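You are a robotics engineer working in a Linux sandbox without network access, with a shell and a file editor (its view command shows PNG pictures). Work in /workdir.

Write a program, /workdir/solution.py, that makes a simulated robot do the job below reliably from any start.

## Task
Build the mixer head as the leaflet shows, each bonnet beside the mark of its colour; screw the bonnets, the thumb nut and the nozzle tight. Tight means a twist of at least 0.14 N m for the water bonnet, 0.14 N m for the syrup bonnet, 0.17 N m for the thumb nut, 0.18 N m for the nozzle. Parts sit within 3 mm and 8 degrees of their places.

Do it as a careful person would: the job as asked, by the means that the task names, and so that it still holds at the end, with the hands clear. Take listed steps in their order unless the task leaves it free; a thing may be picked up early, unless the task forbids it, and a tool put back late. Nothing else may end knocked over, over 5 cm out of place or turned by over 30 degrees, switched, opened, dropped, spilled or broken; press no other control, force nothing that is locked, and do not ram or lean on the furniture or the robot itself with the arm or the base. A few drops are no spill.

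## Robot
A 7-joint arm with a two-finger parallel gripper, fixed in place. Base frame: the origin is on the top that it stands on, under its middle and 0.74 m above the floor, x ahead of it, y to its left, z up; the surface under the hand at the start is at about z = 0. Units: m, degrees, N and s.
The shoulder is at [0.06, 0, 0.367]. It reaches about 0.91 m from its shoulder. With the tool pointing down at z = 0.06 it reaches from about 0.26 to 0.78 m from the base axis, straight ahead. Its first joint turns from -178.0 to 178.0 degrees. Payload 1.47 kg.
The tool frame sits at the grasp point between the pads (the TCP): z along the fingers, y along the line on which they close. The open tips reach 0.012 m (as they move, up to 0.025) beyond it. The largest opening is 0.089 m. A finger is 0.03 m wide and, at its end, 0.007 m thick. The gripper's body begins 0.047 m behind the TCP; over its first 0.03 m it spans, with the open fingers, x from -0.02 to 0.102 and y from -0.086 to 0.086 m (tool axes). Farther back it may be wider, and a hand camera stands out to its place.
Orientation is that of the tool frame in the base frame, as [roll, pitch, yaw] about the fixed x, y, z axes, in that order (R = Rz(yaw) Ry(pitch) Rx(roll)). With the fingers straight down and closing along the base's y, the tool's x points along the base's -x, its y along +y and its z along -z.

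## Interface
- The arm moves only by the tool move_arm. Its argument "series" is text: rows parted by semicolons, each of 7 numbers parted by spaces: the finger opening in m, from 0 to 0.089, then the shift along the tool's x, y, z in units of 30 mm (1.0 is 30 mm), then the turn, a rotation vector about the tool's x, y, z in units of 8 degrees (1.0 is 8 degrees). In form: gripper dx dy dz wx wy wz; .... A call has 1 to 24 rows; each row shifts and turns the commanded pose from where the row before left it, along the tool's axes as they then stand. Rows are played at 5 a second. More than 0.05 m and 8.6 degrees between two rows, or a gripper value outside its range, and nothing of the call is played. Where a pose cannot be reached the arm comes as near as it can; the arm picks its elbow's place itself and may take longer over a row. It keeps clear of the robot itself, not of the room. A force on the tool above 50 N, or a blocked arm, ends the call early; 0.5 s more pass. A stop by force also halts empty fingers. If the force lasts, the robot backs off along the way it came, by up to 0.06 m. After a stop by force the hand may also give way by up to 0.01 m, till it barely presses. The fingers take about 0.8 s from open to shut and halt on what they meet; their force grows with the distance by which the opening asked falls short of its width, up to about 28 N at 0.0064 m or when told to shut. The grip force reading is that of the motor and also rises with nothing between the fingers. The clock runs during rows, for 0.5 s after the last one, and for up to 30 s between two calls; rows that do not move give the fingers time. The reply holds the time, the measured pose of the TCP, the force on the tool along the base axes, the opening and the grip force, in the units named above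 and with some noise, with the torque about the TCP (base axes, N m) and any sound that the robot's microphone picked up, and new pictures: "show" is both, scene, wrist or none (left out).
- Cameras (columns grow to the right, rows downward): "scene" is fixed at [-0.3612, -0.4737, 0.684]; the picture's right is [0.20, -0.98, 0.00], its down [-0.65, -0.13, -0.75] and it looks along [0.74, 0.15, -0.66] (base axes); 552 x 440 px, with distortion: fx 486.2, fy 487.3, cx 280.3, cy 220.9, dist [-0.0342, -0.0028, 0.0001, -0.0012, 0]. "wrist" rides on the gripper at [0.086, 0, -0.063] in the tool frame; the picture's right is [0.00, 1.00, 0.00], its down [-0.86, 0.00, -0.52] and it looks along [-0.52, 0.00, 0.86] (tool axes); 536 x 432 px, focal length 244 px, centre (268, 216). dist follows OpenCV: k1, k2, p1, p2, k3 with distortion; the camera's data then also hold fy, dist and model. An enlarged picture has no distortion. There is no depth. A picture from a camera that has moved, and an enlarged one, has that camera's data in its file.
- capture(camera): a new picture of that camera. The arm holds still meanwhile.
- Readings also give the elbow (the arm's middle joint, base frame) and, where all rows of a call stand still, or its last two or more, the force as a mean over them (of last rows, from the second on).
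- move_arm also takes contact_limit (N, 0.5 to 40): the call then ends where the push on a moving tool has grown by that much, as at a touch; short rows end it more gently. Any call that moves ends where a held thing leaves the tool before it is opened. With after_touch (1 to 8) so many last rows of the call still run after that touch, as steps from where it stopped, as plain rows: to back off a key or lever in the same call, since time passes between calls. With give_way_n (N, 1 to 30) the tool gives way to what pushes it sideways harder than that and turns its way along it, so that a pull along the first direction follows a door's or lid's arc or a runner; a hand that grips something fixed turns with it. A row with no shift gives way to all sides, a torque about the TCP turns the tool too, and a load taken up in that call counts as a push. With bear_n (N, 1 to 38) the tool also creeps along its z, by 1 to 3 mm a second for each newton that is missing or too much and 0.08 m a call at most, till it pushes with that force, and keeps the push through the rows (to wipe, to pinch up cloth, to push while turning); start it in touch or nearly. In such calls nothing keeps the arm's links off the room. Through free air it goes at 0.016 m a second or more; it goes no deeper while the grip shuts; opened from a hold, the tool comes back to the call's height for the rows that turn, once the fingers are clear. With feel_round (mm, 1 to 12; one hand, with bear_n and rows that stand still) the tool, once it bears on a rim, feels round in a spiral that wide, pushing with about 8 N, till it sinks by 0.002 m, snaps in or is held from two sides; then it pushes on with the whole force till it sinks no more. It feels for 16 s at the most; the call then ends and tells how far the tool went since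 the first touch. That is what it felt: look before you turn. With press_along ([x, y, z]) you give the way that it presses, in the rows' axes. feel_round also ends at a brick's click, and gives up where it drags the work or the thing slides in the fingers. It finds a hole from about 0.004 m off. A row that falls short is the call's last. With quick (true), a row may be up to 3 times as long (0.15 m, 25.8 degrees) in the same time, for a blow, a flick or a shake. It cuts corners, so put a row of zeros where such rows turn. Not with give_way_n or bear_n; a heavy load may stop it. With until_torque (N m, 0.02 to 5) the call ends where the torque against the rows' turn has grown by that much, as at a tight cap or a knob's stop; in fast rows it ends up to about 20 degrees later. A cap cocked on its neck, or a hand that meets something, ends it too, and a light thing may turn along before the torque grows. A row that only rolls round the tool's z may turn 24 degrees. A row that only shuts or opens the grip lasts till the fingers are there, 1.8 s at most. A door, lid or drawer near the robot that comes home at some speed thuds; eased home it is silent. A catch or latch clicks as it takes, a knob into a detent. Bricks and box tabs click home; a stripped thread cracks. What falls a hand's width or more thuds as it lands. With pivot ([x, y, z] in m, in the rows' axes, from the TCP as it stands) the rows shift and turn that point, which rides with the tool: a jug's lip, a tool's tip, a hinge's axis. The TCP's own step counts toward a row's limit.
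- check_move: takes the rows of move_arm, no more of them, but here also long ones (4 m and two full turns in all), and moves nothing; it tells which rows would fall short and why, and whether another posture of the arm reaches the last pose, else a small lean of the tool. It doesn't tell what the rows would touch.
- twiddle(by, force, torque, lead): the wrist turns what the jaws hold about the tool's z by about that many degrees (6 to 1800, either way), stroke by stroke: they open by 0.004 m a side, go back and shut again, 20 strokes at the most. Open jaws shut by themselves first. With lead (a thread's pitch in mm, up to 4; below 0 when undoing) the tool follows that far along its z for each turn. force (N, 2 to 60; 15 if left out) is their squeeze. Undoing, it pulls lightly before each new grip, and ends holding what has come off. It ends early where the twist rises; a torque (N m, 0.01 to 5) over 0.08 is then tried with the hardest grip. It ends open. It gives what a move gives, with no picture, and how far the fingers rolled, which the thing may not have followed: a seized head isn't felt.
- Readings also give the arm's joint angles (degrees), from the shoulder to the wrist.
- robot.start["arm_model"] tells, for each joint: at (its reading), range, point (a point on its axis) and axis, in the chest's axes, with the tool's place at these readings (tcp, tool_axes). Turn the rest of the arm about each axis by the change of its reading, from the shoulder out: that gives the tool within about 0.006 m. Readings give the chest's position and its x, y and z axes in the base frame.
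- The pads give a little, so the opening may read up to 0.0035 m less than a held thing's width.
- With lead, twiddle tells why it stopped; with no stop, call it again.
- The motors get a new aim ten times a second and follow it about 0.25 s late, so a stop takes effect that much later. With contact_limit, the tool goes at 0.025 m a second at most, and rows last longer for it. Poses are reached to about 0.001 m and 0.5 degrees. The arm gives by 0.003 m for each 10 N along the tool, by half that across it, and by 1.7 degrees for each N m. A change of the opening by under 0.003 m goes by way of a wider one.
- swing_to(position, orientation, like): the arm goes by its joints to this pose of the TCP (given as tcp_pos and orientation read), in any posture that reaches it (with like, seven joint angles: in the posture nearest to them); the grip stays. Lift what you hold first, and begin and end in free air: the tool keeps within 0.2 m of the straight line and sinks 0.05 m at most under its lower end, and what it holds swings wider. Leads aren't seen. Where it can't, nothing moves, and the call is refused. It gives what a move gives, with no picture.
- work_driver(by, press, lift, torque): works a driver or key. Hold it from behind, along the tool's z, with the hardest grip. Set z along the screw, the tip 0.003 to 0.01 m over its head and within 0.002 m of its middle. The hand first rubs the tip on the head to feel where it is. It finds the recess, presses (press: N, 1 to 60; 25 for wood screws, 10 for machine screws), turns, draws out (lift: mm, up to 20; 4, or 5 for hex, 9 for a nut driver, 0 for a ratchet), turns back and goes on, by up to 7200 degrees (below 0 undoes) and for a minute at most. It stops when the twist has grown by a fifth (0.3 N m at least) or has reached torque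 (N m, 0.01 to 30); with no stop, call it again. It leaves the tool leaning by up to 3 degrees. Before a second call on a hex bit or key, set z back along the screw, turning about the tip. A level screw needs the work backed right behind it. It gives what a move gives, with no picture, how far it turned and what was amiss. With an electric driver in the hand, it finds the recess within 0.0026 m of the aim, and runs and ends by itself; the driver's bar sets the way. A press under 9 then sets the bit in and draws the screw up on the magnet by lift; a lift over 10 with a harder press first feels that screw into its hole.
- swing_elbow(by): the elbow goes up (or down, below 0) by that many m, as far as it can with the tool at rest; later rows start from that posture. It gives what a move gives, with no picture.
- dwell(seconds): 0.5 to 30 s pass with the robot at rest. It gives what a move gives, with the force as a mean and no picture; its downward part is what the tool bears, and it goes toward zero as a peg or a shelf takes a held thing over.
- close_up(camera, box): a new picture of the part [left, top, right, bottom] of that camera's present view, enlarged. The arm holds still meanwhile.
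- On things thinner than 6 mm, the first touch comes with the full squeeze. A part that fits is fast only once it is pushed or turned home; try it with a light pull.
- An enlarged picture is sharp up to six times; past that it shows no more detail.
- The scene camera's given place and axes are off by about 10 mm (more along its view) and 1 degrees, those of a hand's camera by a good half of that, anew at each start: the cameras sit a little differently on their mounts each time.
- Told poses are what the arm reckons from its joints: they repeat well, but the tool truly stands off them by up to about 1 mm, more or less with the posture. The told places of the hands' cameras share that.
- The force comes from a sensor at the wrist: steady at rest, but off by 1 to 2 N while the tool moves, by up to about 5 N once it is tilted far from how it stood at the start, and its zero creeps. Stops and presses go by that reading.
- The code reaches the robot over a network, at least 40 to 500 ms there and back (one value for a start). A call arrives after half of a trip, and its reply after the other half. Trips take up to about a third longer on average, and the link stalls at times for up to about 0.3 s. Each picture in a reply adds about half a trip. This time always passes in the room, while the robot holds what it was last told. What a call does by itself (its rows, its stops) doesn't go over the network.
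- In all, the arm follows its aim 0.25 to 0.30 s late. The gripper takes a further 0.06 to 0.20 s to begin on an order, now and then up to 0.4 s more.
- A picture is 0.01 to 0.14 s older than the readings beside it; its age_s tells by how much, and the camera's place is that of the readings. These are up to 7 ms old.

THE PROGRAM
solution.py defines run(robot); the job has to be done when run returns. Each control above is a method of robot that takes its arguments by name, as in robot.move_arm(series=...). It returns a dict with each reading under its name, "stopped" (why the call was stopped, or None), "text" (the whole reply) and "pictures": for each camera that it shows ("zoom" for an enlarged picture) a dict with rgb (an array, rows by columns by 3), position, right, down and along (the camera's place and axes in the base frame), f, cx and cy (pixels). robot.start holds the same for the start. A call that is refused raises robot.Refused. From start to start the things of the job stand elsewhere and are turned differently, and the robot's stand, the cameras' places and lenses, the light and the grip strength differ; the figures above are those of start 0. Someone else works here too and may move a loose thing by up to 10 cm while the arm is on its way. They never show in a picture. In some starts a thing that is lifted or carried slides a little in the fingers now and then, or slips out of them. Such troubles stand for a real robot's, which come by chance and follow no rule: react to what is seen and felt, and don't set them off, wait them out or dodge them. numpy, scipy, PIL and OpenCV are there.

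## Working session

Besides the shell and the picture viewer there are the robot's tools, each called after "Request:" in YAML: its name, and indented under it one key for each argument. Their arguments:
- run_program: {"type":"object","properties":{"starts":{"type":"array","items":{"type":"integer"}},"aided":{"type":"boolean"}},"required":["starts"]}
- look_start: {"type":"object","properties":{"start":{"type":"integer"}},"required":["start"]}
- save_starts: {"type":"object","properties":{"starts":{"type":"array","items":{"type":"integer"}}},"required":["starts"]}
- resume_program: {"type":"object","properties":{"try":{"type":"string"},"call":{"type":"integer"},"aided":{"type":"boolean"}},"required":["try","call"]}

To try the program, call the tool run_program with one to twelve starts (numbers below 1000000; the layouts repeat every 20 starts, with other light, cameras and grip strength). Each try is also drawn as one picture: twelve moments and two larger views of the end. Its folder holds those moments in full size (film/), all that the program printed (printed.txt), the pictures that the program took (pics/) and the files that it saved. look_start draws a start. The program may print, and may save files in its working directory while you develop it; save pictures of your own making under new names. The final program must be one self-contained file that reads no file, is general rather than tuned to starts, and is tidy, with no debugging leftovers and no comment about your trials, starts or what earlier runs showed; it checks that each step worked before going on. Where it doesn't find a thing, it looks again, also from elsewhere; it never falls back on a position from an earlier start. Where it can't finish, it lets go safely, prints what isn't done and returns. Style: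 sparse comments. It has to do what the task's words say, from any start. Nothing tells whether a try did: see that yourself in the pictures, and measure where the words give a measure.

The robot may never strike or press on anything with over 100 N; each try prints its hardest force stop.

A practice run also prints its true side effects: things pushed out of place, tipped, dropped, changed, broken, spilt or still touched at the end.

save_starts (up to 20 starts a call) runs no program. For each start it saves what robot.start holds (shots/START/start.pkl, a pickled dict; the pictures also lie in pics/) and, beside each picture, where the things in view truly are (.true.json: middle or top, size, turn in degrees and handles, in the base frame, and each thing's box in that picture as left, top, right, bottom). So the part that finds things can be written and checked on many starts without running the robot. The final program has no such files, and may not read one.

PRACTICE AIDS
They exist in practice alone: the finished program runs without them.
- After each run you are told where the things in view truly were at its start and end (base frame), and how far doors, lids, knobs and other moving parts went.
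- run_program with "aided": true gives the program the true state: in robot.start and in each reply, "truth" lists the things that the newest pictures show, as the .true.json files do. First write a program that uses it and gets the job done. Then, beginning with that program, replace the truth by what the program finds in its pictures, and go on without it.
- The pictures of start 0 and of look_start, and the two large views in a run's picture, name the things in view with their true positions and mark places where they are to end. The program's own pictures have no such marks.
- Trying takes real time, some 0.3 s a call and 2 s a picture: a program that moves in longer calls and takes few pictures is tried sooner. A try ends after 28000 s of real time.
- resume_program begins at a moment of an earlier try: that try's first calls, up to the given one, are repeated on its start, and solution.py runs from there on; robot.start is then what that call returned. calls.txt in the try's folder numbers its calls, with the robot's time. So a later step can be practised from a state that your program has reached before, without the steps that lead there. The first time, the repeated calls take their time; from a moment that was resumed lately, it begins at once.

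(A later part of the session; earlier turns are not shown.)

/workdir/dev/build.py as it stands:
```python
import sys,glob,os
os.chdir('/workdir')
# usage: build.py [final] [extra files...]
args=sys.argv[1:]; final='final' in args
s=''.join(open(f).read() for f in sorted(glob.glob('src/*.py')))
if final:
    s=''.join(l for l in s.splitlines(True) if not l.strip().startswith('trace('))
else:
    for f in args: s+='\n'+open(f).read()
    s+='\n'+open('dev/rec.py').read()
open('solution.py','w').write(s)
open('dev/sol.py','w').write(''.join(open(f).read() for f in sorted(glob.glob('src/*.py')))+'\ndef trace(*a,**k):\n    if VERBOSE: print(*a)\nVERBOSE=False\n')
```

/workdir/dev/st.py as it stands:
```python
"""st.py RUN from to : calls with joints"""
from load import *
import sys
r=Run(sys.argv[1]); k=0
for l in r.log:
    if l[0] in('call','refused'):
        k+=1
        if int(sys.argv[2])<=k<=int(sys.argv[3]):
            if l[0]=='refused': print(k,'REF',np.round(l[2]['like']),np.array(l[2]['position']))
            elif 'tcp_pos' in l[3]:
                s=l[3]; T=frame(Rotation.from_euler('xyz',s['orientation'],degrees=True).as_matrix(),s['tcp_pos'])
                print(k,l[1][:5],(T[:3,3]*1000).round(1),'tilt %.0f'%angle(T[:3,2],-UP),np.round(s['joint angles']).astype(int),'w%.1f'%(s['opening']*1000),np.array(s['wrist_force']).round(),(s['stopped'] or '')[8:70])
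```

View /workdir/tmp/a.png

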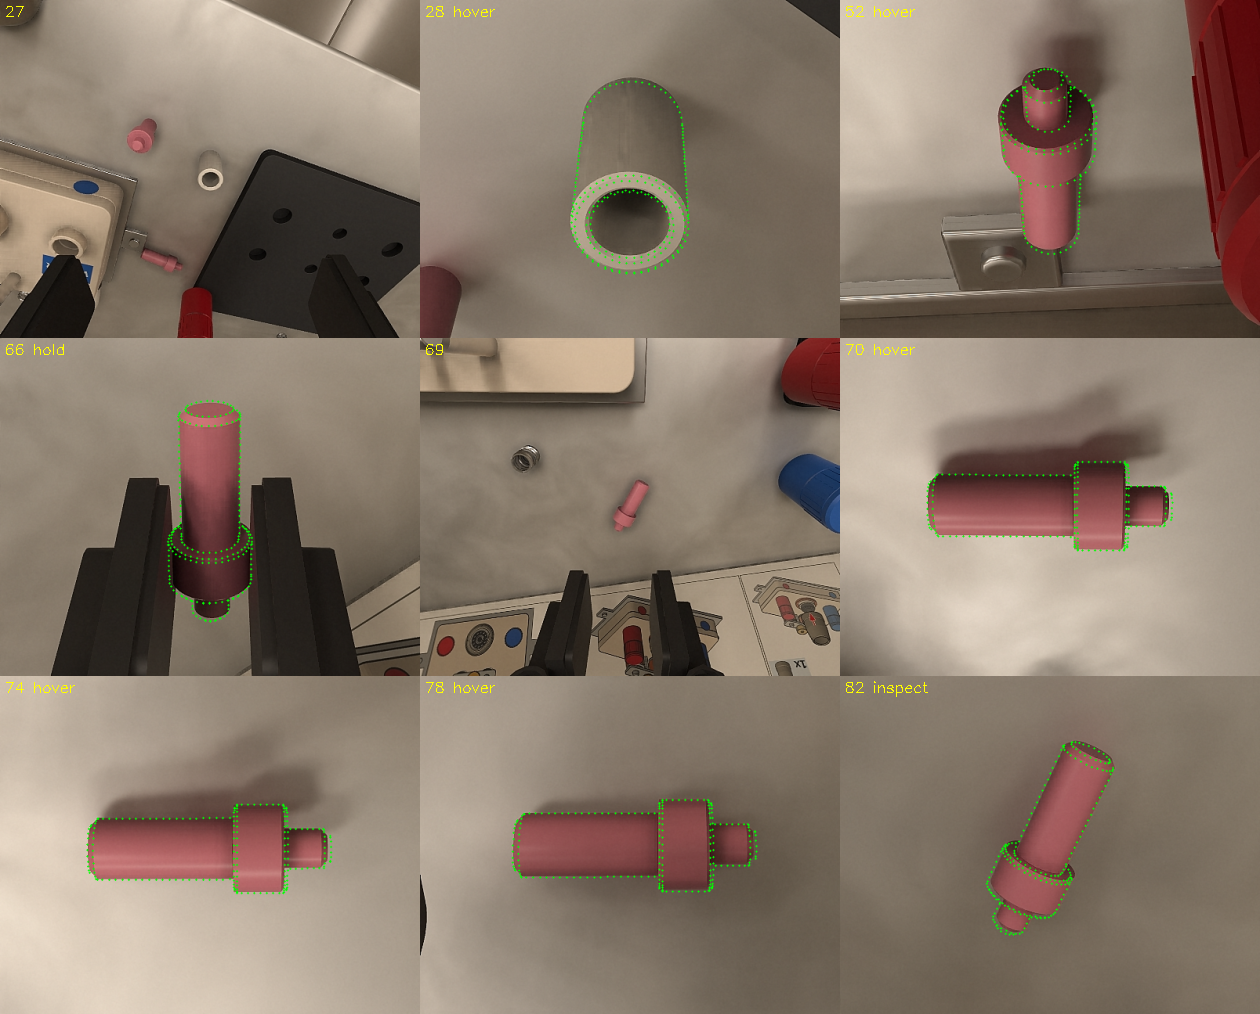

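```bash
cd /workdir; sed -n 83,135p runs/028_start2005/trace.txt | tr -s ' ' | cut -c1-170; cat src/f_parts.py; cd dev; python3 st.py 028_start2005 215 290 | cut -c1-120
```

```text
[196 p65 326s] hold piston 0.58 0.60 [-0.55 -0.38 -0. ] 0.00 open 16.10
[204 p66 335s] hold piston 0.61 0.63 [ 0. 0.06 -0.13] 0.00 open 16.10
[207 p66 340s] stop: stopped in row 4: the force on the tool changed by as much as was asked; the commanded pose now lies on the row's line, as far along as the tool got
[207 p66 340s] parked piston 2.59
[214 p68 353s] inspect piston 0.84 [ 0.45 -0.98 -0.77] tilt 84.97 z 6.90
[215 p69 353s] plan piston 13.07 90.00 park 90 2
[220 p70 370s] hover piston 0.66 [-0.2 -0.75 -0. ]
[224 p70 376s] shut -7.40 [ 0.42 -1.05 1.9 ] [-0.4 -1.5 1.1]
[225 p70 377s] TROUBLE piston the fingers did not close on the piston as they should Trouble('the
[232 p72 388s] inspect piston 0.84 [-2.87 1.88 0.31] tilt 84.78 z 7.13
[233 p73 388s] plan piston 13.39 90.00 park 90 2
[238 p74 404s] hover piston 0.70 [ 0.44 0.34 -0. ]
[242 p74 411s] shut -8.10 [ 0.54 -0.98 1.7 ] [ 0.8 -0.6 2.5]
[243 p74 412s] TROUBLE piston the fingers did not close on the piston as they should Trouble('the
[250 p76 422s] inspect piston 0.89 [-1.87 0.44 0.06] tilt 85.90 z 7.62
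[251 p77 422s] plan piston 14.59 90.00 park 90 2
[256 p78 438s] hover piston 0.70 [-0.64 0.61 -0. ]
[260 p78 444s] shut -0.40 [ 0. 0.42 -0. ] [ 1.5 -0.5 1.1]
[262 p79 448s] hold piston 0.58 0.57 [-0.13 -0.1 -0. ] 0.00 open 43.00
[271 p80 459s] hold piston 0.54 0.56 [ 0. -0.15 -0.04] 0.00 open 43.00
[274 p80 465s] stop: stopped in row 4: the force on the tool changed by as much as was asked; the commanded pose now lies on the row's line, as far along as the tool got
[274 p80 465s] parked piston 1.99
[281 p82 476s] inspect piston 0.84 [0.67 0.12 0.4 ] tilt 85.33 z 7.46
[282 p83 476s] plan piston 16.11 90.00 park 90 2
[287 p84 494s] hover piston 0.66 [-0.17 -1.02 -0. ]
[291 p84 500s] shut -8.10 [ 0.36 -0.55 1.56] [-0.3 -0.6 2.6]
[292 p84 502s] TROUBLE piston the fingers did not close on the piston as they should Trouble('the
[299 p86 512s] inspect piston 0.85 [-3.18 0.96 -0.76] tilt 84.83 z 6.51
[300 p87 512s] plan piston 17.11 90.00 park 90 2
[301 p87 525s] via 2 2
[304 p88 529s] hover piston 0.74 [-1.09 0.38 -0. ]
[308 p88 535s] shut -0.70 [ 0.11 -0.07 0.75] [ 1. -0.4 0.1]
[310 p89 538s] hold piston 0.63 0.64 [-0.29 0.12 -0. ] 0.00 open 42.70
[310 p89 538s] lifted [-37. 12.5 -3.7 158.4 91.1 -28.7 -16.7]
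[312 p89 541s] via 2 1
[320 p90 550s] hold piston 0.59 0.60 [ 0. -0.22 -0.01] 0.00 open 42.70
[323 p90 556s] parked piston 1.29
[330 p92 567s] inspect piston 0.84 [-3.22 -2.26 1.28] tilt 85.38 z 7.65
[331 p93 567s] plan piston 5.69 45.00 None 0
[337 p94 577s] hover piston 0.69 [-0.41 0.71 -0. ]
[341 p94 584s] shut 0.10 [ 0.07 -0.55 -0.56] [ 1.2 -1.3 -0.7]
[343 p95 587s] hold piston 0.76 0.72 [-0.04 -0.37 -0. ] 0.00 open 16.10
[345 p95 589s] via 2 1
[355 p96 600s] hold piston 0.57 0.58 [-0. -0.01 -0.08] 0.00 open 16.10
[356 p97 600s] body [-0.28 -0.12 0.53]
[358 p97 606s] sunk 38.15 of 38.00 [0. 0.] [ 0.01 -0.36] [-1. 1.1 -2.2]
[361 p98 611s] body [-0. -0.29 0.32]
[361 p98 611s] seated piston 0.63 0.64 [-0.25 0.25 36. ] 0.00
[361 p98 611s] ===== spring
[366 p100 618s] inspect spring 0.55 [1. 1. 0.] tilt 0.00 z 0.00
[367 p101 618s] plan spring 0.99 0.00 None 0
[372 p102 626s] hover spring 0.51 [-0.75 0.25 0. ]
[376 p102 633s] shut 0.30 [0.32 0.02 0.08] [-0.4 -0.2 -1.3]


# ---------------------------------------------------------------- the parts and their seats

LEANS = (0, 15, -15, 30, -30, 45, -45, 60, -60, 75, -75, 90, -90, 110, -110, 125, -125, 140, -140)


class Hold:
    """A way to grip a part, in mm: the width between the pads, the points half-way between them that should lie
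    on them, and what share of these is enough. The fingers close along the axes' y."""

    def __init__(self, width, band, enough, axes=np.eye(3), leans=LEANS):
        self.width, self.band, self.enough, self.axes, self.leans = width * MM, band * MM, enough, axes, leans
        self.endwise = axes[1, 1] < 0.5


def holds_of(shape, bands):
    """The holds across a part, each between two heights and with its width there, and last the hold by its ends."""
    if isinstance(shape, Plate):
        (low, high, width), = bands
        return [Hold(width, grid(span(-34, 34, 2), [0], np.linspace(low, high, 9)), 0.35),
                Hold(2 * shape.hull[:, 0].max() / MM, grid([0], span(-8, 8, 2), np.linspace(low, high, 9)), 0.8, about("z", 90))]
    holds = [Hold(width, grid([0], [0], np.linspace(low, high, 21)), min(1.0, 20 / (high - low))) for low, high, width in bands]
    rim = ring(0, 0, shape.height / 2 / MM, 0.9 * shape.outer[[0, -1], 1].min() / MM, 24)[:, :3]
    return holds + [Hold(shape.height / MM, rim, 0.5, about("x", 90), (0,))]


class Kind:
    """A sort of part: its shape, where it is gripped (best first), the tilts at which it can rest,
    and its colour as log ratios of red and of blue to green."""

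    def __init__(self, name, shape, bands, tilts, colour=(0, 0), count=1, two_way=False):
        self.name, self.shape, self.holds, self.tilts = name, shape, holds_of(shape, bands), tilts
        self.colour, self.count, self.two_way = np.array(colour), count, two_way
        self.size = np.linalg.norm(shape.hull - shape.middle, axis=1).max()
        across = np.linspace(-shape.radius, shape.radius, 21)
        flesh = grid(across, across, np.linspace(0.05, 0.95, 7) * shape.height)
        flesh = flesh[shape.contains(flesh)]
        self.flesh = flesh[np.random.default_rng(0).permutation(len(flesh))[:40]]

    def rests(self):
        """The ways in which the part can be turned when at rest."""
        turns = []
        for tilt in self.tilts:
            headings = span(0, 170 if self.two_way else 350, 10) if tilt % 180 or isinstance(self.shape, Plate) else [0]
            turns += [about("z", way) @ about("y", tilt) for way in headings]
        return turns

    def depth(self, R):
        """How far the middle is above the lowest point."""
        return -((self.shape.hull - self.shape.middle) @ R[2]).min()


VALVE, LEAFLET = Valve(), Leaflet()
BLACK_BOARD = Board(100, 100, [(x, y, r) for x, r in ((-60, 9.8), (0, 6.3), (60, 8.3)) for y in (0, -50)])
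GREY_BOARD = Board(110, 100, [(0, 55, 8.3)], [(-68, -55, 6, 33)] + [(x, -62, 4, 16) for x in (15, 45, 75)])
CAP = Round([(0, 15.9), (0.6, 16.5), (55.5, 16.5), (57, 15)], [(0, 13.65), (0.6, 13.05), (52, 13.05)],
            [ring(0, 0, 30.5, 16.5, 20)] + [stroke((x, y, 33), (x, y, 52), 6) for x, y in ring(0, 0, 0, 16.5, 12)[:, :2]])
SLEEVE = Kind("sleeve", Round([(0, 8.4), (0.6, 9), (33.4, 9), (34, 8.4)], [(0, 6.7), (0.6, 6.1), (33.4, 6.1), (34, 6.7)]),
              [(0, 34, 18)], (0, 90), (0.02, -0.04), 2, True)
PISTON = Kind("piston", Round([(0, 4.35), (1.2, 5.55), (26, 5.55), (26, 7.5), (26.5, 8), (34.9, 8), (35.4, 7.5), (35.4, 3.6),
                               (42.2, 3.6), (43.4, 2.4)]), [(26, 35.4, 16), (2, 24, 11.1)], (0, 85), (0.44, 0.1), 2)
SPRING = Kind("spring", Round([(0, 7), (20, 7)], [(0, 5.5), (20, 5.5)], [ring(0, 0, z, 7, 16) for z in span(2.5, 17.5, 2.5)]),
              [(0, 20, 14)], (0, 90), count=2, two_way=True)
WATER = Kind("water bonnet", CAP, [(0, 56, 33)], (0, 90, 180), (-0.45, 0.52))
SYRUP = Kind("syrup bonnet", CAP, [(0, 56, 33)], (0, 90, 180), (1.14, 0.08))
COIL = Kind("coil", Round([(0, 15.35), (0.6, 15.95), (3.4, 15.95), (3.4, 15.45), (26.6, 15.45), (26.6, 15.95), (29.4, 15.95),
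                           (30, 15.35)], [(0, 6.1), (0.6, 5.5), (29.4, 5.5), (30, 6.1)]), [(0, 30, 32)], (0, 90), (0.5, -0.35), 2, True)
YOKE = Kind("yoke", Plate(39.9, 11.85, 4, [(-24, 5.85), (0, 3.85), (24, 5.85)]), [(0, 4, 24)], (0,), two_way=True)
NUT = Kind("thumb nut", Round([(0, 7.1), (0.6, 7.7), (5, 7.7), (5, 11.9), (5.6, 12.5), (15.4, 12.5), (16, 11.9)],
                              [(0, 3.9), (0.6, 3.3), (15.4, 3.3), (16, 3.9)]), [(5, 16, 24.5)], (0, 46, 90, 180), (0.25, -0.99))
SEAL = Kind("seal", Round([(0, 26.4), (0.6, 27), (4.4, 27), (5, 26.4)], [(0, 22), (5, 22)]), [(0, 5, 54)], (0,), (0.77, -0.41),
            two_way=True)
DIFFUSER = Kind("diffuser", Round([(0, 6.3), (1, 7.3), (11, 7.3), (11, 16), (12, 17), (19.8, 17), (20.8, 16), (20.8, 7),
                                   (40, 7), (42, 5.1)]), [(22, 40, 14), (12, 20, 34)], (0, 45, 90, 116))
NOZZLE = Kind("nozzle", Round([(0, 26.1), (16, 26.1), (17.8, 24.85), (39.5, 24.85), (68.1, 21), (70, 19.2)],
                              [(0, 22), (40, 22), (67.9, 17), (70, 19.2)]), [(18, 42, 52)], (0, 90, 180), (0.05, -0.09))
PLAIN = (YOKE, NOZZLE, SLEEVE, SPRING)
KINDS = (WATER, SYRUP, SEAL, NUT, PISTON, COIL, DIFFUSER) + PLAIN


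class Thread:
    """The twist that makes it tight (N m); the foot's height where it starts, its pitch, and the finger tips' height above the foot (mm)."""

    def __init__(self, torque, start, pitch, tips):
        self.torque, self.start, self.pitch, self.tips = torque, start, pitch, tips


class Seat:
    """Where a part goes: the height of its foot when home and when it first meets something, and how far it may drop (mm)."""

    def __init__(self, kind, place, home, entry, drop=0.0, thread=None):
        self.kind, self.place, self.home, self.entry, self.drop, self.thread = kind, place, home, entry, drop, thread
        self.rest = thread.start if thread else home
        self.thing, self.body, self.done = None, None, False

    def pose(self, height):
        return self.body @ frame(p=np.array([*self.place, height]) * MM)


def seats():
    """The steps of the leaflet, in their order."""
    sockets = [(s * SOCKET[0], SOCKET[1]) for s in (-1, 1)]
    stud = (0, POST[1])
    return [*[Seat(SLEEVE, place, 28, SOCKET_TOP, drop=5) for place in sockets],
            *[Seat(PISTON, place, 36, 62, drop=2) for place in sockets],
            *[Seat(SPRING, place, 71.3, 79.4) for place in sockets],
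            *[Seat(kind, place, DECK, 91.4, thread=Thread(0.14, 45.2, 2, 30)) for kind, place in zip((WATER, SYRUP), sockets)],
            *[Seat(COIL, (s * POST[0], POST[1]), DECK, POST_TOP) for s in (-1, 1)],
            Seat(YOKE, stud, 70, STUD_TOP, drop=4),
            Seat(NUT, stud, 74, STUD_TOP, thread=Thread(0.17, 81.1, 1.25, 8.5)),
            Seat(SEAL, BOSS, DECK, BOSS_TOP, drop=1.5),
            Seat(DIFFUSER, BOSS, DECK, BOSS_TOP),
            Seat(NOZZLE, BOSS, 45, 83, thread=Thread(0.18, 49, 2, 24))]


class Thing:
    def __init__(self, kind, pose, sure=False):
        self.kind, self.pose, self.sure, self.faint = kind, pose, sure, False
        self.hold, self.in_hand, self.fitted, self.failures, self.moves = kind.holds[0], None, False, 0, 0

    @property
    def middle(self):
        return apply(self.pose, self.kind.shape.middle)

    def solids(self):
        return self.kind.shape.solids(self.pose)

    def balls(self, pose):
        points = apply(pose, self.kind.shape.hull)
        return np.c_[points, np.zeros(len(points))]


def turned_over(shape, pose):
    return pose @ frame(about("x", 180), UP * shape.height)


def levelled(shape, pose):
    """The same pose of a round part, spun so that its y is level."""
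    if isinstance(shape, Plate):
        return pose
    axis = pose[:3, 2]
    return frame(about("z", heading(axis)) @ about("y", angle(axis, UP)), pose[:3, 3])
216 move_ [ 170.5 -485.1  129.4] tilt 0 [-77  23   0 122   0  34 -77] w53.6 [-0. -0. -1.] 
217 swing [ 163.6 -496.5  139.9] tilt 16 [-78  32  -2 103   7  60  33] w53.6 [-1. -0. -1.] 
218 move_ [ 163.8 -496.2  111.7] tilt 16 [-78  36  -2 103   8  57  33] w53.6 [-0. -0. -2.] 
219 move_ [ 163.8 -496.6   91.2] tilt 16 [-78  38  -2 103   8  54  32] w53.6 [-0. -0. -2.] 
221 move_ [ 163.8 -498.1   84.9] tilt 16 [-78  39  -2 102   8  54  32] w53.6 [-0. -0. -1.] 
222 move_ [ 163.5 -496.7   37.3] tilt 16 [-78  45  -2 102   9  49  31] w53.6 [-0. -0. -2.] 
223 move_ [ 163.4 -497.6   31.5] tilt 16 [-78  46  -2 101   9  48  31] w53.6 [-0. -0. -2.] 
224 move_ [ 163.6 -498.5   33. ] tilt 16 [-78  46  -2 101   9  48  31] w36.0 [-0. -2.  1.] 
225 move_ [ 163.6 -497.    31.7] tilt 16 [-78  46  -2 102   9  48  31] w53.6 [-1. -0. -1.] 
226 move_ [ 163.6 -497.    31.7] tilt 16 [-78  46  -2 102   9  48  31] w53.6 [-0. -0. -1.] 
227 move_ [ 163.9 -497.2   91.1] tilt 16 [-78  38  -2 103   8  54  32] w53.6 [-1. -0. -2.] 
228 move_ [ 163.4 -496.7  140.5] tilt 16 [-78  32  -3 103   8  60  33] w53.6 [-1.  0. -2.] 
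229 swing [ 159.3 -496.7  129.2] tilt 0 [-76  25  -3 120   2  35  80] w53.6 [-0. -0. -1.] 
231 swing [ 171.6 -485.7  129.2] tilt 0 [-78  24   1 122  -1  34 -77] w53.6 [ 0. -0. -1.] 
234 move_ [ 171.6 -485.7  129.2] tilt 0 [-78  24   1 122  -1  34 -77] w53.6 [ 0. -0. -1.] 
235 swing [ 166.2 -485.   139.9] tilt 16 [-71  20  -3 127 -28  29  72] w53.6 [ 0. -1. -0.] 
236 move_ [ 166.6 -485.1  111.8] tilt 16 [-70  24  -5 127 -30  26  74] w53.6 [ 0. -0. -0.] 
237 move_ [ 167.2 -485.    91.9] tilt 16 [-69  27  -6 126 -31  23  75] w53.6 [ 0. -0. -0.] 
239 move_ [ 167.4 -484.4   85.5] tilt 16 [-69  28  -6 126 -32  22  76] w53.6 [ 0. -0. -0.] 
240 move_ [ 167.  -484.9   37.4] tilt 16 [-68  36  -8 124 -36  17  81] w53.6 [ 0. -0. -0.] 
241 move_ [ 166.6 -484.6   31.9] tilt 16 [-68  37  -8 123 -36  16  81] w53.6 [ 0. -1. -0.] 
242 move_ [ 167.4 -485.2   33.1] tilt 16 [-68  37  -8 123 -36  16  81] w35.3 [ 1. -1.  2.] 
243 move_ [ 167.6 -484.3   32. ] tilt 16 [-67  37  -9 124 -36  16  82] w53.2 [ 0. -0.  0.] 
244 move_ [ 167.6 -484.3   32. ] tilt 16 [-67  37  -9 124 -36  16  82] w53.2 [ 1. -0. -0.] 
245 move_ [ 166.  -484.1   91.5] tilt 16 [-69  27  -6 127 -32  23  76] w53.2 [ 1. -0. -1.] 
246 move_ [ 166.  -483.6  140.3] tilt 16 [-70  20  -4 128 -28  29  71] w53.2 [ 0. -0. -0.] 
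247 swing [ 155.4 -493.   129.7] tilt 0 [-80  24   1 121  -1  35 102] w53.2 [ 0.  0. -1.] 
249 swing [ 170.  -486.6  129.3] tilt 0 [-77  24   0 122   0  34 -57] w53.2 [ 0. -1. -1.] 
252 move_ [ 170.  -486.7  129.2] tilt 0 [-77  24   0 122   0  34 -57] w53.2 [-0. -0. -0.] 
253 swing [ 159.9 -450.7  140.3] tilt 45 [-47  35  -2 131  89 -42 -25] w53.2 [ 1. -1.  0.] 
254 move_ [ 162.9 -467.5  111.8] tilt 45 [-47  41  -3 127  86 -42 -22] w53.2 [ 1. -1.  0.] 
255 move_ [ 166.6 -480.1   90.6] tilt 45 [-47  46  -3 123  85 -41 -21] w53.2 [ 1. -1. -0.] 
257 move_ [ 165.5 -478.8   84.8] tilt 45 [-47  47  -4 123  84 -41 -19] w53.2 [ 1. -1. -0.] 
258 move_ [ 165.4 -479.    36.9] tilt 45 [-47  55  -4 120  78 -41 -11] w53.2 [ 1. -1. -0.] 
259 move_ [ 165.5 -478.9   30.7] tilt 45 [-47  56  -4 120  77 -41 -10] w53.2 [ 1. -0.  0.] 
260 move_ [ 165.4 -478.8   30.8] tilt 45 [-47  56  -4 120  77 -41 -10] w43.0 [ 2. -0.  1.] 
261 move_ [ 165.1 -478.5   90.1] tilt 45 [-47  46  -3 124  84 -41 -20] w43.0 [ 1. -0. -0.] 
263 move_ [ 158.7 -449.   139.3] tilt 45 [-46  35  -3 132  89 -42 -24] w43.0 [ 1. -0.  0.] 
264 swing [ 187.7 -475.5  136.7] tilt 37 [-52  28  -2 136  71 -28 -12] w43.0 [ 1. -1.  0.] 
265 swing [ 210.5 -473.7  138. ] tilt 30 [-58  22  -2 140  52 -15   2] w43.0 [ 1. -1. -0.] 
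266 swing [ 215.4 -446.4  139.9] tilt 22 [-64  15  -1 144  36  -1  14] w43.0 [ 1. -1. -1.] 
267 swing [ 195.  -401.   139.8] tilt 12 [-67   8  -3 148  18  13  26] w43.0 [ 0. -1. -0.] 
268 swing [ 146.1 -346.3  139.6] tilt 0 [-65   1 -10 152   0  26  40] w43.0 [-0. -0. -1.] 
269 move_ [ 145.9 -345.9  115.7] tilt 0 [-65   6 -10 153   2  21  38] w43.0 [ 0. -0. -1.] 
270 move_ [ 146.1 -346.6   91. ] tilt 0 [-66  11  -9 152   5  16  36] w43.0 [-0. -1. -1.] 
272 move_ [ 146.2 -346.9   84.7] tilt 0 [-66  13  -8 152   6  15  35] w43.0 [ 0. -0. -0.] 
273 move_ [ 146.1 -346.7   36.5] tilt 0 [-70  24  -4 150  11   6  31] w43.0 [ 0. -0. -1.] 
274 move_ [ 146.1 -347.    31.9] tilt 0 [-70  25  -3 150  11   6  31] w43.0 [ 0. -0.  0.] in row 4: the force on the too
275 move_ [ 146.1 -347.    31.9] tilt 0 [-70  25  -3 150  11   6  31] w53.2 [ 0. -0. -1.] 
276 move_ [ 145.9 -347.7   89.8] tilt 0 [-65  12 -10 152   6  16  35] w53.2 [ 0. -0. -0.] 
277 move_ [ 145.8 -347.6  139.7] tilt 0 [-63   1 -13 152   0  26  39] w53.2 [ 0. -0. -1.] 
278 swing [ 144.6 -347.1  128.9] tilt 0 [-75   3  -1 152   0  24  84] w53.2 [ 0. -0. -1.] 
280 swing [ 156.4 -336.   129. ] tilt 0 [-76   2   2 154   0  24 -74] w53.2 [ 0. -0. -1.] 
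283 move_ [ 156.4 -336.   128.9] tilt 0 [-76   2   2 154   0  24 -74] w53.2 [ 0. -1. -0.] 
284 swing [ 149.4 -346.4  140.1] tilt 16 [-75  10  -3 138   7  47  31] w53.2 [-1. -0. -1.] 
285 move_ [ 149.5 -347.1  111.3] tilt 16 [-75  14  -3 138   8  43  30] w53.2 [-0. -0. -1.] 
286 move_ [ 149.3 -346.4   91.6] tilt 16 [-75  18  -3 138   9  39  29] w53.2 [-1.  0. -1.] 
288 move_ [ 149.2 -347.3   85.9] tilt 16 [-75  19  -3 138  10  39  29] w53.2 [-1. -0. -1.] 
289 move_ [ 149.7 -346.7   37.3] tilt 16 [-75  27  -2 137  12  31  27] w53.2 [-1.  0. -1.] 
290 move_ [ 149.3 -346.8   31.6] tilt 16 [-75  28  -2 136  12  31  27] w53.2 [-1.  0. -1.] 
```

```bash
cd /workdir; cat src/i_plan.py
```

```text
# ---------------------------------------------------------------- choosing grips

GAP = 0.005
LIFT = 0.06


def pad_share(hold, grips):
    """How much of the band lies on the pads, as a share of what is enough, and how far off their middle.
    Where they reach only just past it, it counts for less."""
    shares = []
    for beside in (2.5, -2.5, 1.3, -1.3, 0, 0):
        p = apply(inverse(grips), hold.band + [beside * MM, 0, 0]) / MM
        x, back = np.abs(p[..., 0]), tip_depth(hold.width) / MM - p[..., 2]
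        on = (np.hypot(np.maximum(x - 10, 0), np.maximum(4.3 - back, 0)) < 4) & (back < 38)
        shares.append(np.minimum(on.mean(1) / hold.enough, 1))
    return np.minimum(shares[::2], shares[1::2]).mean(0), np.abs((p[..., 0] * on).sum(1)) / np.maximum(on.sum(1), 1)


def grips_of(kind, hold, lean):
    """Tool poses in the part's frame, the fingers leaning by so many degrees from its axis, and a cost for each."""
    R = hold.axes @ DOWN @ about("y", lean)
    depths = span(-16, 30, 1) if lean else np.r_[span(-12, 0, 1), span(0.3, 3.3, 0.5), span(4, 30, 1)]
    offsets = span(0, 28, 2) if isinstance(kind.shape, Plate) else np.array([0, 4, 8, 12, 17])
    across, deep = grid(np.r_[offsets, -offsets[1:]], depths).T * MM
    grips = frame(R, hold.band.mean(0) - np.stack([across, 0 * deep, tip_depth(hold.width) - deep], 1) @ R.T)
    share, aside = pad_share(hold, grips)
    balls = hand_balls(hold.width + 4 * MM)
    good = (share > 0.35) & (clearance(apply(grips, balls[:, :3]), balls[:, 3], kind.shape.solids(np.eye(4))) > MM / 2)
    cost = 8 * (1 - share) ** 2 + 2 * (1 - share) + (aside / 9) ** 2 + (abs(lean) / 40) ** 2 + 0.3 * bool(lean) + np.abs(deep)
    order = np.flatnonzero(good)[np.argsort(cost[good], kind="stable")]
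    return grips[order], cost[order]


def spun(shape, poses):
    """All the poses that differ from these only by a spin that does not matter."""
    return np.concatenate([pose @ frame(about("z", shape.spins)) for pose in poses])


class Stop:
    """A pose of the hand at a part or at its place, with the way straight out of it."""

    def __init__(self, cost, tool, part, way, hold):
        self.cost, self.tool, self.part, self.way, self.hold = cost, tool, part, way, hold


class Planner(Finder):
    def __init__(self, robot):
        super().__init__(robot)
        self.crowded = []

    def strain(self, tools, thing):
        """A cost for having the hand at these poses, round the part; infinite where it cannot be."""
        cost = np.full(len(tools), np.inf)
        joints, reached = posture(tools)
        live = np.flatnonzero(reached)
        for opening, arm in ((thing.hold.width + 2 * GAP, True), (thing.hold.width, False)):
            if len(live):
                room = self.room(tools[live], hand_balls(opening), but=[thing], joints=joints[live] if arm else None, limit=3 * MM)
                live, room = live[room > 0.55 * MM], room[room > 0.55 * MM]
        if len(live):
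            tools, joints = tools[live], joints[live]
            above = self.room(moved(tools, 6 * MM * UP), hand_balls(thing.hold.width + 2 * GAP), [thing], joints, 6 * MM)
            margin = np.minimum(joints - JOINT_LOW, JOINT_HIGH - joints).min(1)
            cost[live] = (1.2 * (1 - room / (3 * MM)) ** 2 + 4 * (1 - above / (6 * MM)) ** 2 + 6 * tools[:, 2, 1] ** 2
                          + np.maximum(1 - margin / 20, 0) + (joints[:, 4] / 90) ** 2 + (joints[:, 6] / 400) ** 2
                          + 4 * self.mishaps(tools))
        return cost

    def way_out(self, tool, part, thing, rise):
        """A free straight way for the hand and the part; straight up by rise from a seat."""
        back = -tool[:3, 2]
        ways = [UP * rise] if rise else [LIFT * unit(way) for way in (UP, UP + back, back + 0.2 * UP) if unit(way)[2] > 0.2]
        steps = np.linspace(0, 1, 13)
        for way in ways:
            tools = np.array([moved(tool, step * way) for step in steps])
            joints, reached = posture(tools)
            if reached.all() and np.abs(np.diff(joints, axis=0)).max() < 8:
                balls = hand_balls(thing.hold.width + 2 * GAP)
                own = clearance(apply(tools, balls[:, :3]), balls[:, 3], thing.kind.shape.solids(part))
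                room = np.minimum(own, self.room(tools, balls, [thing], joints))
                load = thing.balls(inverse(tool) @ part)
                free = np.ones(1) if rise else clearance(apply(tools, load[:, :3]), 0, self.solids([thing]))
                if room.min() >= min(room[0] - 0.1 * MM, 2 * MM) and free.min() >= min(free[0] - MM, -1.5 * MM):
                    return way
        return None

    def possible(self, thing, parts, grips):
        """A quick test, by reach and by a few points of the hand, of which grips may serve at one of the part's poses."""
        tools = spun(thing.kind.shape, parts)[None] @ grips[:, None]
        ends = [grips[:, 2, 3].argmin(), 0, grips[:, 2, 3].argmax()]
        tools = tools[:, posture(tools[ends])[1].reshape(3, -1).any(0)]
        if not tools.size:
            return np.zeros(len(grips), bool)
        balls = hand_balls(thing.hold.width)
        balls = balls[(balls[:, 3] > 0.02) | (np.abs(np.abs(balls[:, 0]) - 13.9 * MM) < 1e-5)]
        points = apply(tools.reshape(-1, 4, 4), balls[:, :3])
        room = np.minimum(clearance(points, balls[:, 3], self.solids([thing]), MM), (points[..., 2] - balls[:, 3]).min(1))
        return (room > MM / 2).reshape(len(grips), -1).any(1)

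    def stops(self, thing, parts, grips, rise=0):
        """For each grip a lower bound of its cost at any of the part's poses, and a function that gives its best stop."""
        parts = spun(thing.kind.shape, parts)
        tools = parts[None] @ grips[:, None]
        costs = self.strain(tools.reshape(-1, 4, 4), thing).reshape(len(grips), -1)

        def best(i):
            for j in np.argsort(costs[i])[:6]:
                way = self.way_out(tools[i, j], parts[j], thing, rise) if costs[i, j] < np.inf else None
                if way is not None:
                    return Stop(costs[i, j], tools[i, j], parts[j], way, thing.hold)
            return None

        return costs.min(1), best

    def transfer(self, thing, targets, rise=0):
        """The best grip that serves both where the part is and at a target: the stop at the part, and the whole cost."""
        shape = thing.kind.shape
        sources = [thing.pose] + [turned_over(shape, thing.pose)] * thing.kind.two_way
        sources = [levelled(shape, source) for source in sources]
        choice, least = None, np.inf
        for lean in thing.hold.leans:
            grips, costs = grips_of(thing.kind, thing.hold, lean)
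            if len(grips) and costs[0] + 0.5 < least:
                live = self.possible(thing, sources, grips)
                live[live] = live.any() and self.possible(thing, targets, grips[live])
                for batch in np.array_split(np.flatnonzero(live), live.sum() // 12 + 1)[:6]:
                    if len(batch) and costs[batch[0]] + 0.5 < least:
                        taking, take = self.stops(thing, sources, grips[batch])
                        putting, put = self.stops(thing, targets, grips[batch], rise)
                        bounds = costs[batch] + taking + putting
                        for k in np.argsort(bounds)[:4]:
                            first = take(k) if bounds[k] < least else None
                            second = first and put(k)
                            if second and costs[batch[k]] + first.cost + second.cost < least:
                                choice, least = first, costs[batch[k]] + first.cost + second.cost
        return choice, least

    def free_spots(self, thing):
        """Places on the bare bench with room round them, the handiest first."""
        places = grid(span(-0.42, 0.42, 0.015), span(-0.17, 0.17, 0.015), [0])
        spots = apply(self.body, places)
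        room = clearance(spots[:, None] + [[0, 0, 0.01], [0, 0, 0.09]], 0, self.solids([thing]), 0.09) - thing.kind.shape.radius
        out = np.linalg.norm((spots - SHOULDER)[:, :2], axis=1)
        cost = -room / 0.02 + ((out - 0.45) / 0.13) ** 4 + np.linalg.norm(spots - self.body[:3, 3], axis=1) / 0.3
        cost += 3 * (np.linalg.norm((spots - thing.middle)[:, :2], axis=1) < 0.04) + 4 * np.exp((BENCH_EDGE - places[:, 1]) / 0.08)
        cost += sum(20 * (np.linalg.norm((spots - place)[:, :2], axis=1) < 0.07) for place in self.crowded)
        chosen = []
        for spot in spots[room > 0.012][np.argsort(cost[room > 0.012])]:
            if len(chosen) < 4 and all(np.linalg.norm(spot - other) > 0.08 for other in chosen):
                chosen.append(spot)
        return chosen

    def resting(self, thing, spot, upright):
        """The part standing at a spot, or lying there with its top toward the robot; from its head, also the other way."""
        shape = thing.kind.shape
        if upright or isinstance(shape, Plate):
            return [flat(*spot[:2], yaw) for yaw in ((0, 45, 90, 135) if isinstance(shape, Plate) else (0,))]
        asides = (0, 50, -50) + (100, -100, 180) * bool(thing.pose[2, 2] < -0.5)
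        turns = [about("z", heading(SHOULDER - spot) + aside) @ about("y", 90) for aside in asides]
        return [frame(R, spot + UP * shape.radius - R @ shape.middle) for R in turns]

    def seating(self, seat):
        """The pose at which a part is let go at its seat, and how far above that it hovers."""
        height = seat.rest + seat.drop
        return [seat.pose(height)], (max(seat.entry + 9, 64) - height) * MM

    def plan(self, thing, seat):
        """The stop at which to take the part, and where to put it down on the way: None where it goes straight in."""
        thing.hold, spots = thing.kind.holds[0], self.free_spots(thing)
        direct, least = (None, np.inf) if seat is None else self.transfer(thing, *self.seating(seat))
        best = direct, None
        for (upright, drop), thing.hold in itertools.product(((True, 0), (False, 0), (False, 6)), thing.kind.holds):
            extra = (4 if upright else 9) + 2 * drop + (thing.hold is not thing.kind.holds[0]) + 3 * thing.moves
            for spot in spots if least > extra + 2 else ():
                targets = self.resting(thing, spot + drop * MM * UP, upright)
                stop, cost = self.transfer(thing, targets)
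                if cost + extra < least:
                    best, least = (stop, targets), cost + extra
                if cost < 5:
                    break
        trace("plan", thing.kind.name, least, best[0] and angle(best[0].tool[:3, 2], -best[0].part[:3, 2]), best[1] and "park %.0f" % angle(best[1][0][:3, 2], UP), best[0] and thing.kind.holds.index(best[0].hold))
        return best
```

```bash
cd /workdir; python3 dev/build.py final && python3 -m py_compile solution.py && python3 dev/lint.py; cp solution.py tmp/final_029.py; wc -l solution.py; grep -n -E "trace|open\(|pickle|truth" solution.py | head
```

```text
unused arg eye curves 630
unused arg pose outline 671
unused arg eye outline 671
unused arg pose outline 685
unused arg eye outline 685
False False False 146
2139 solution.py
```

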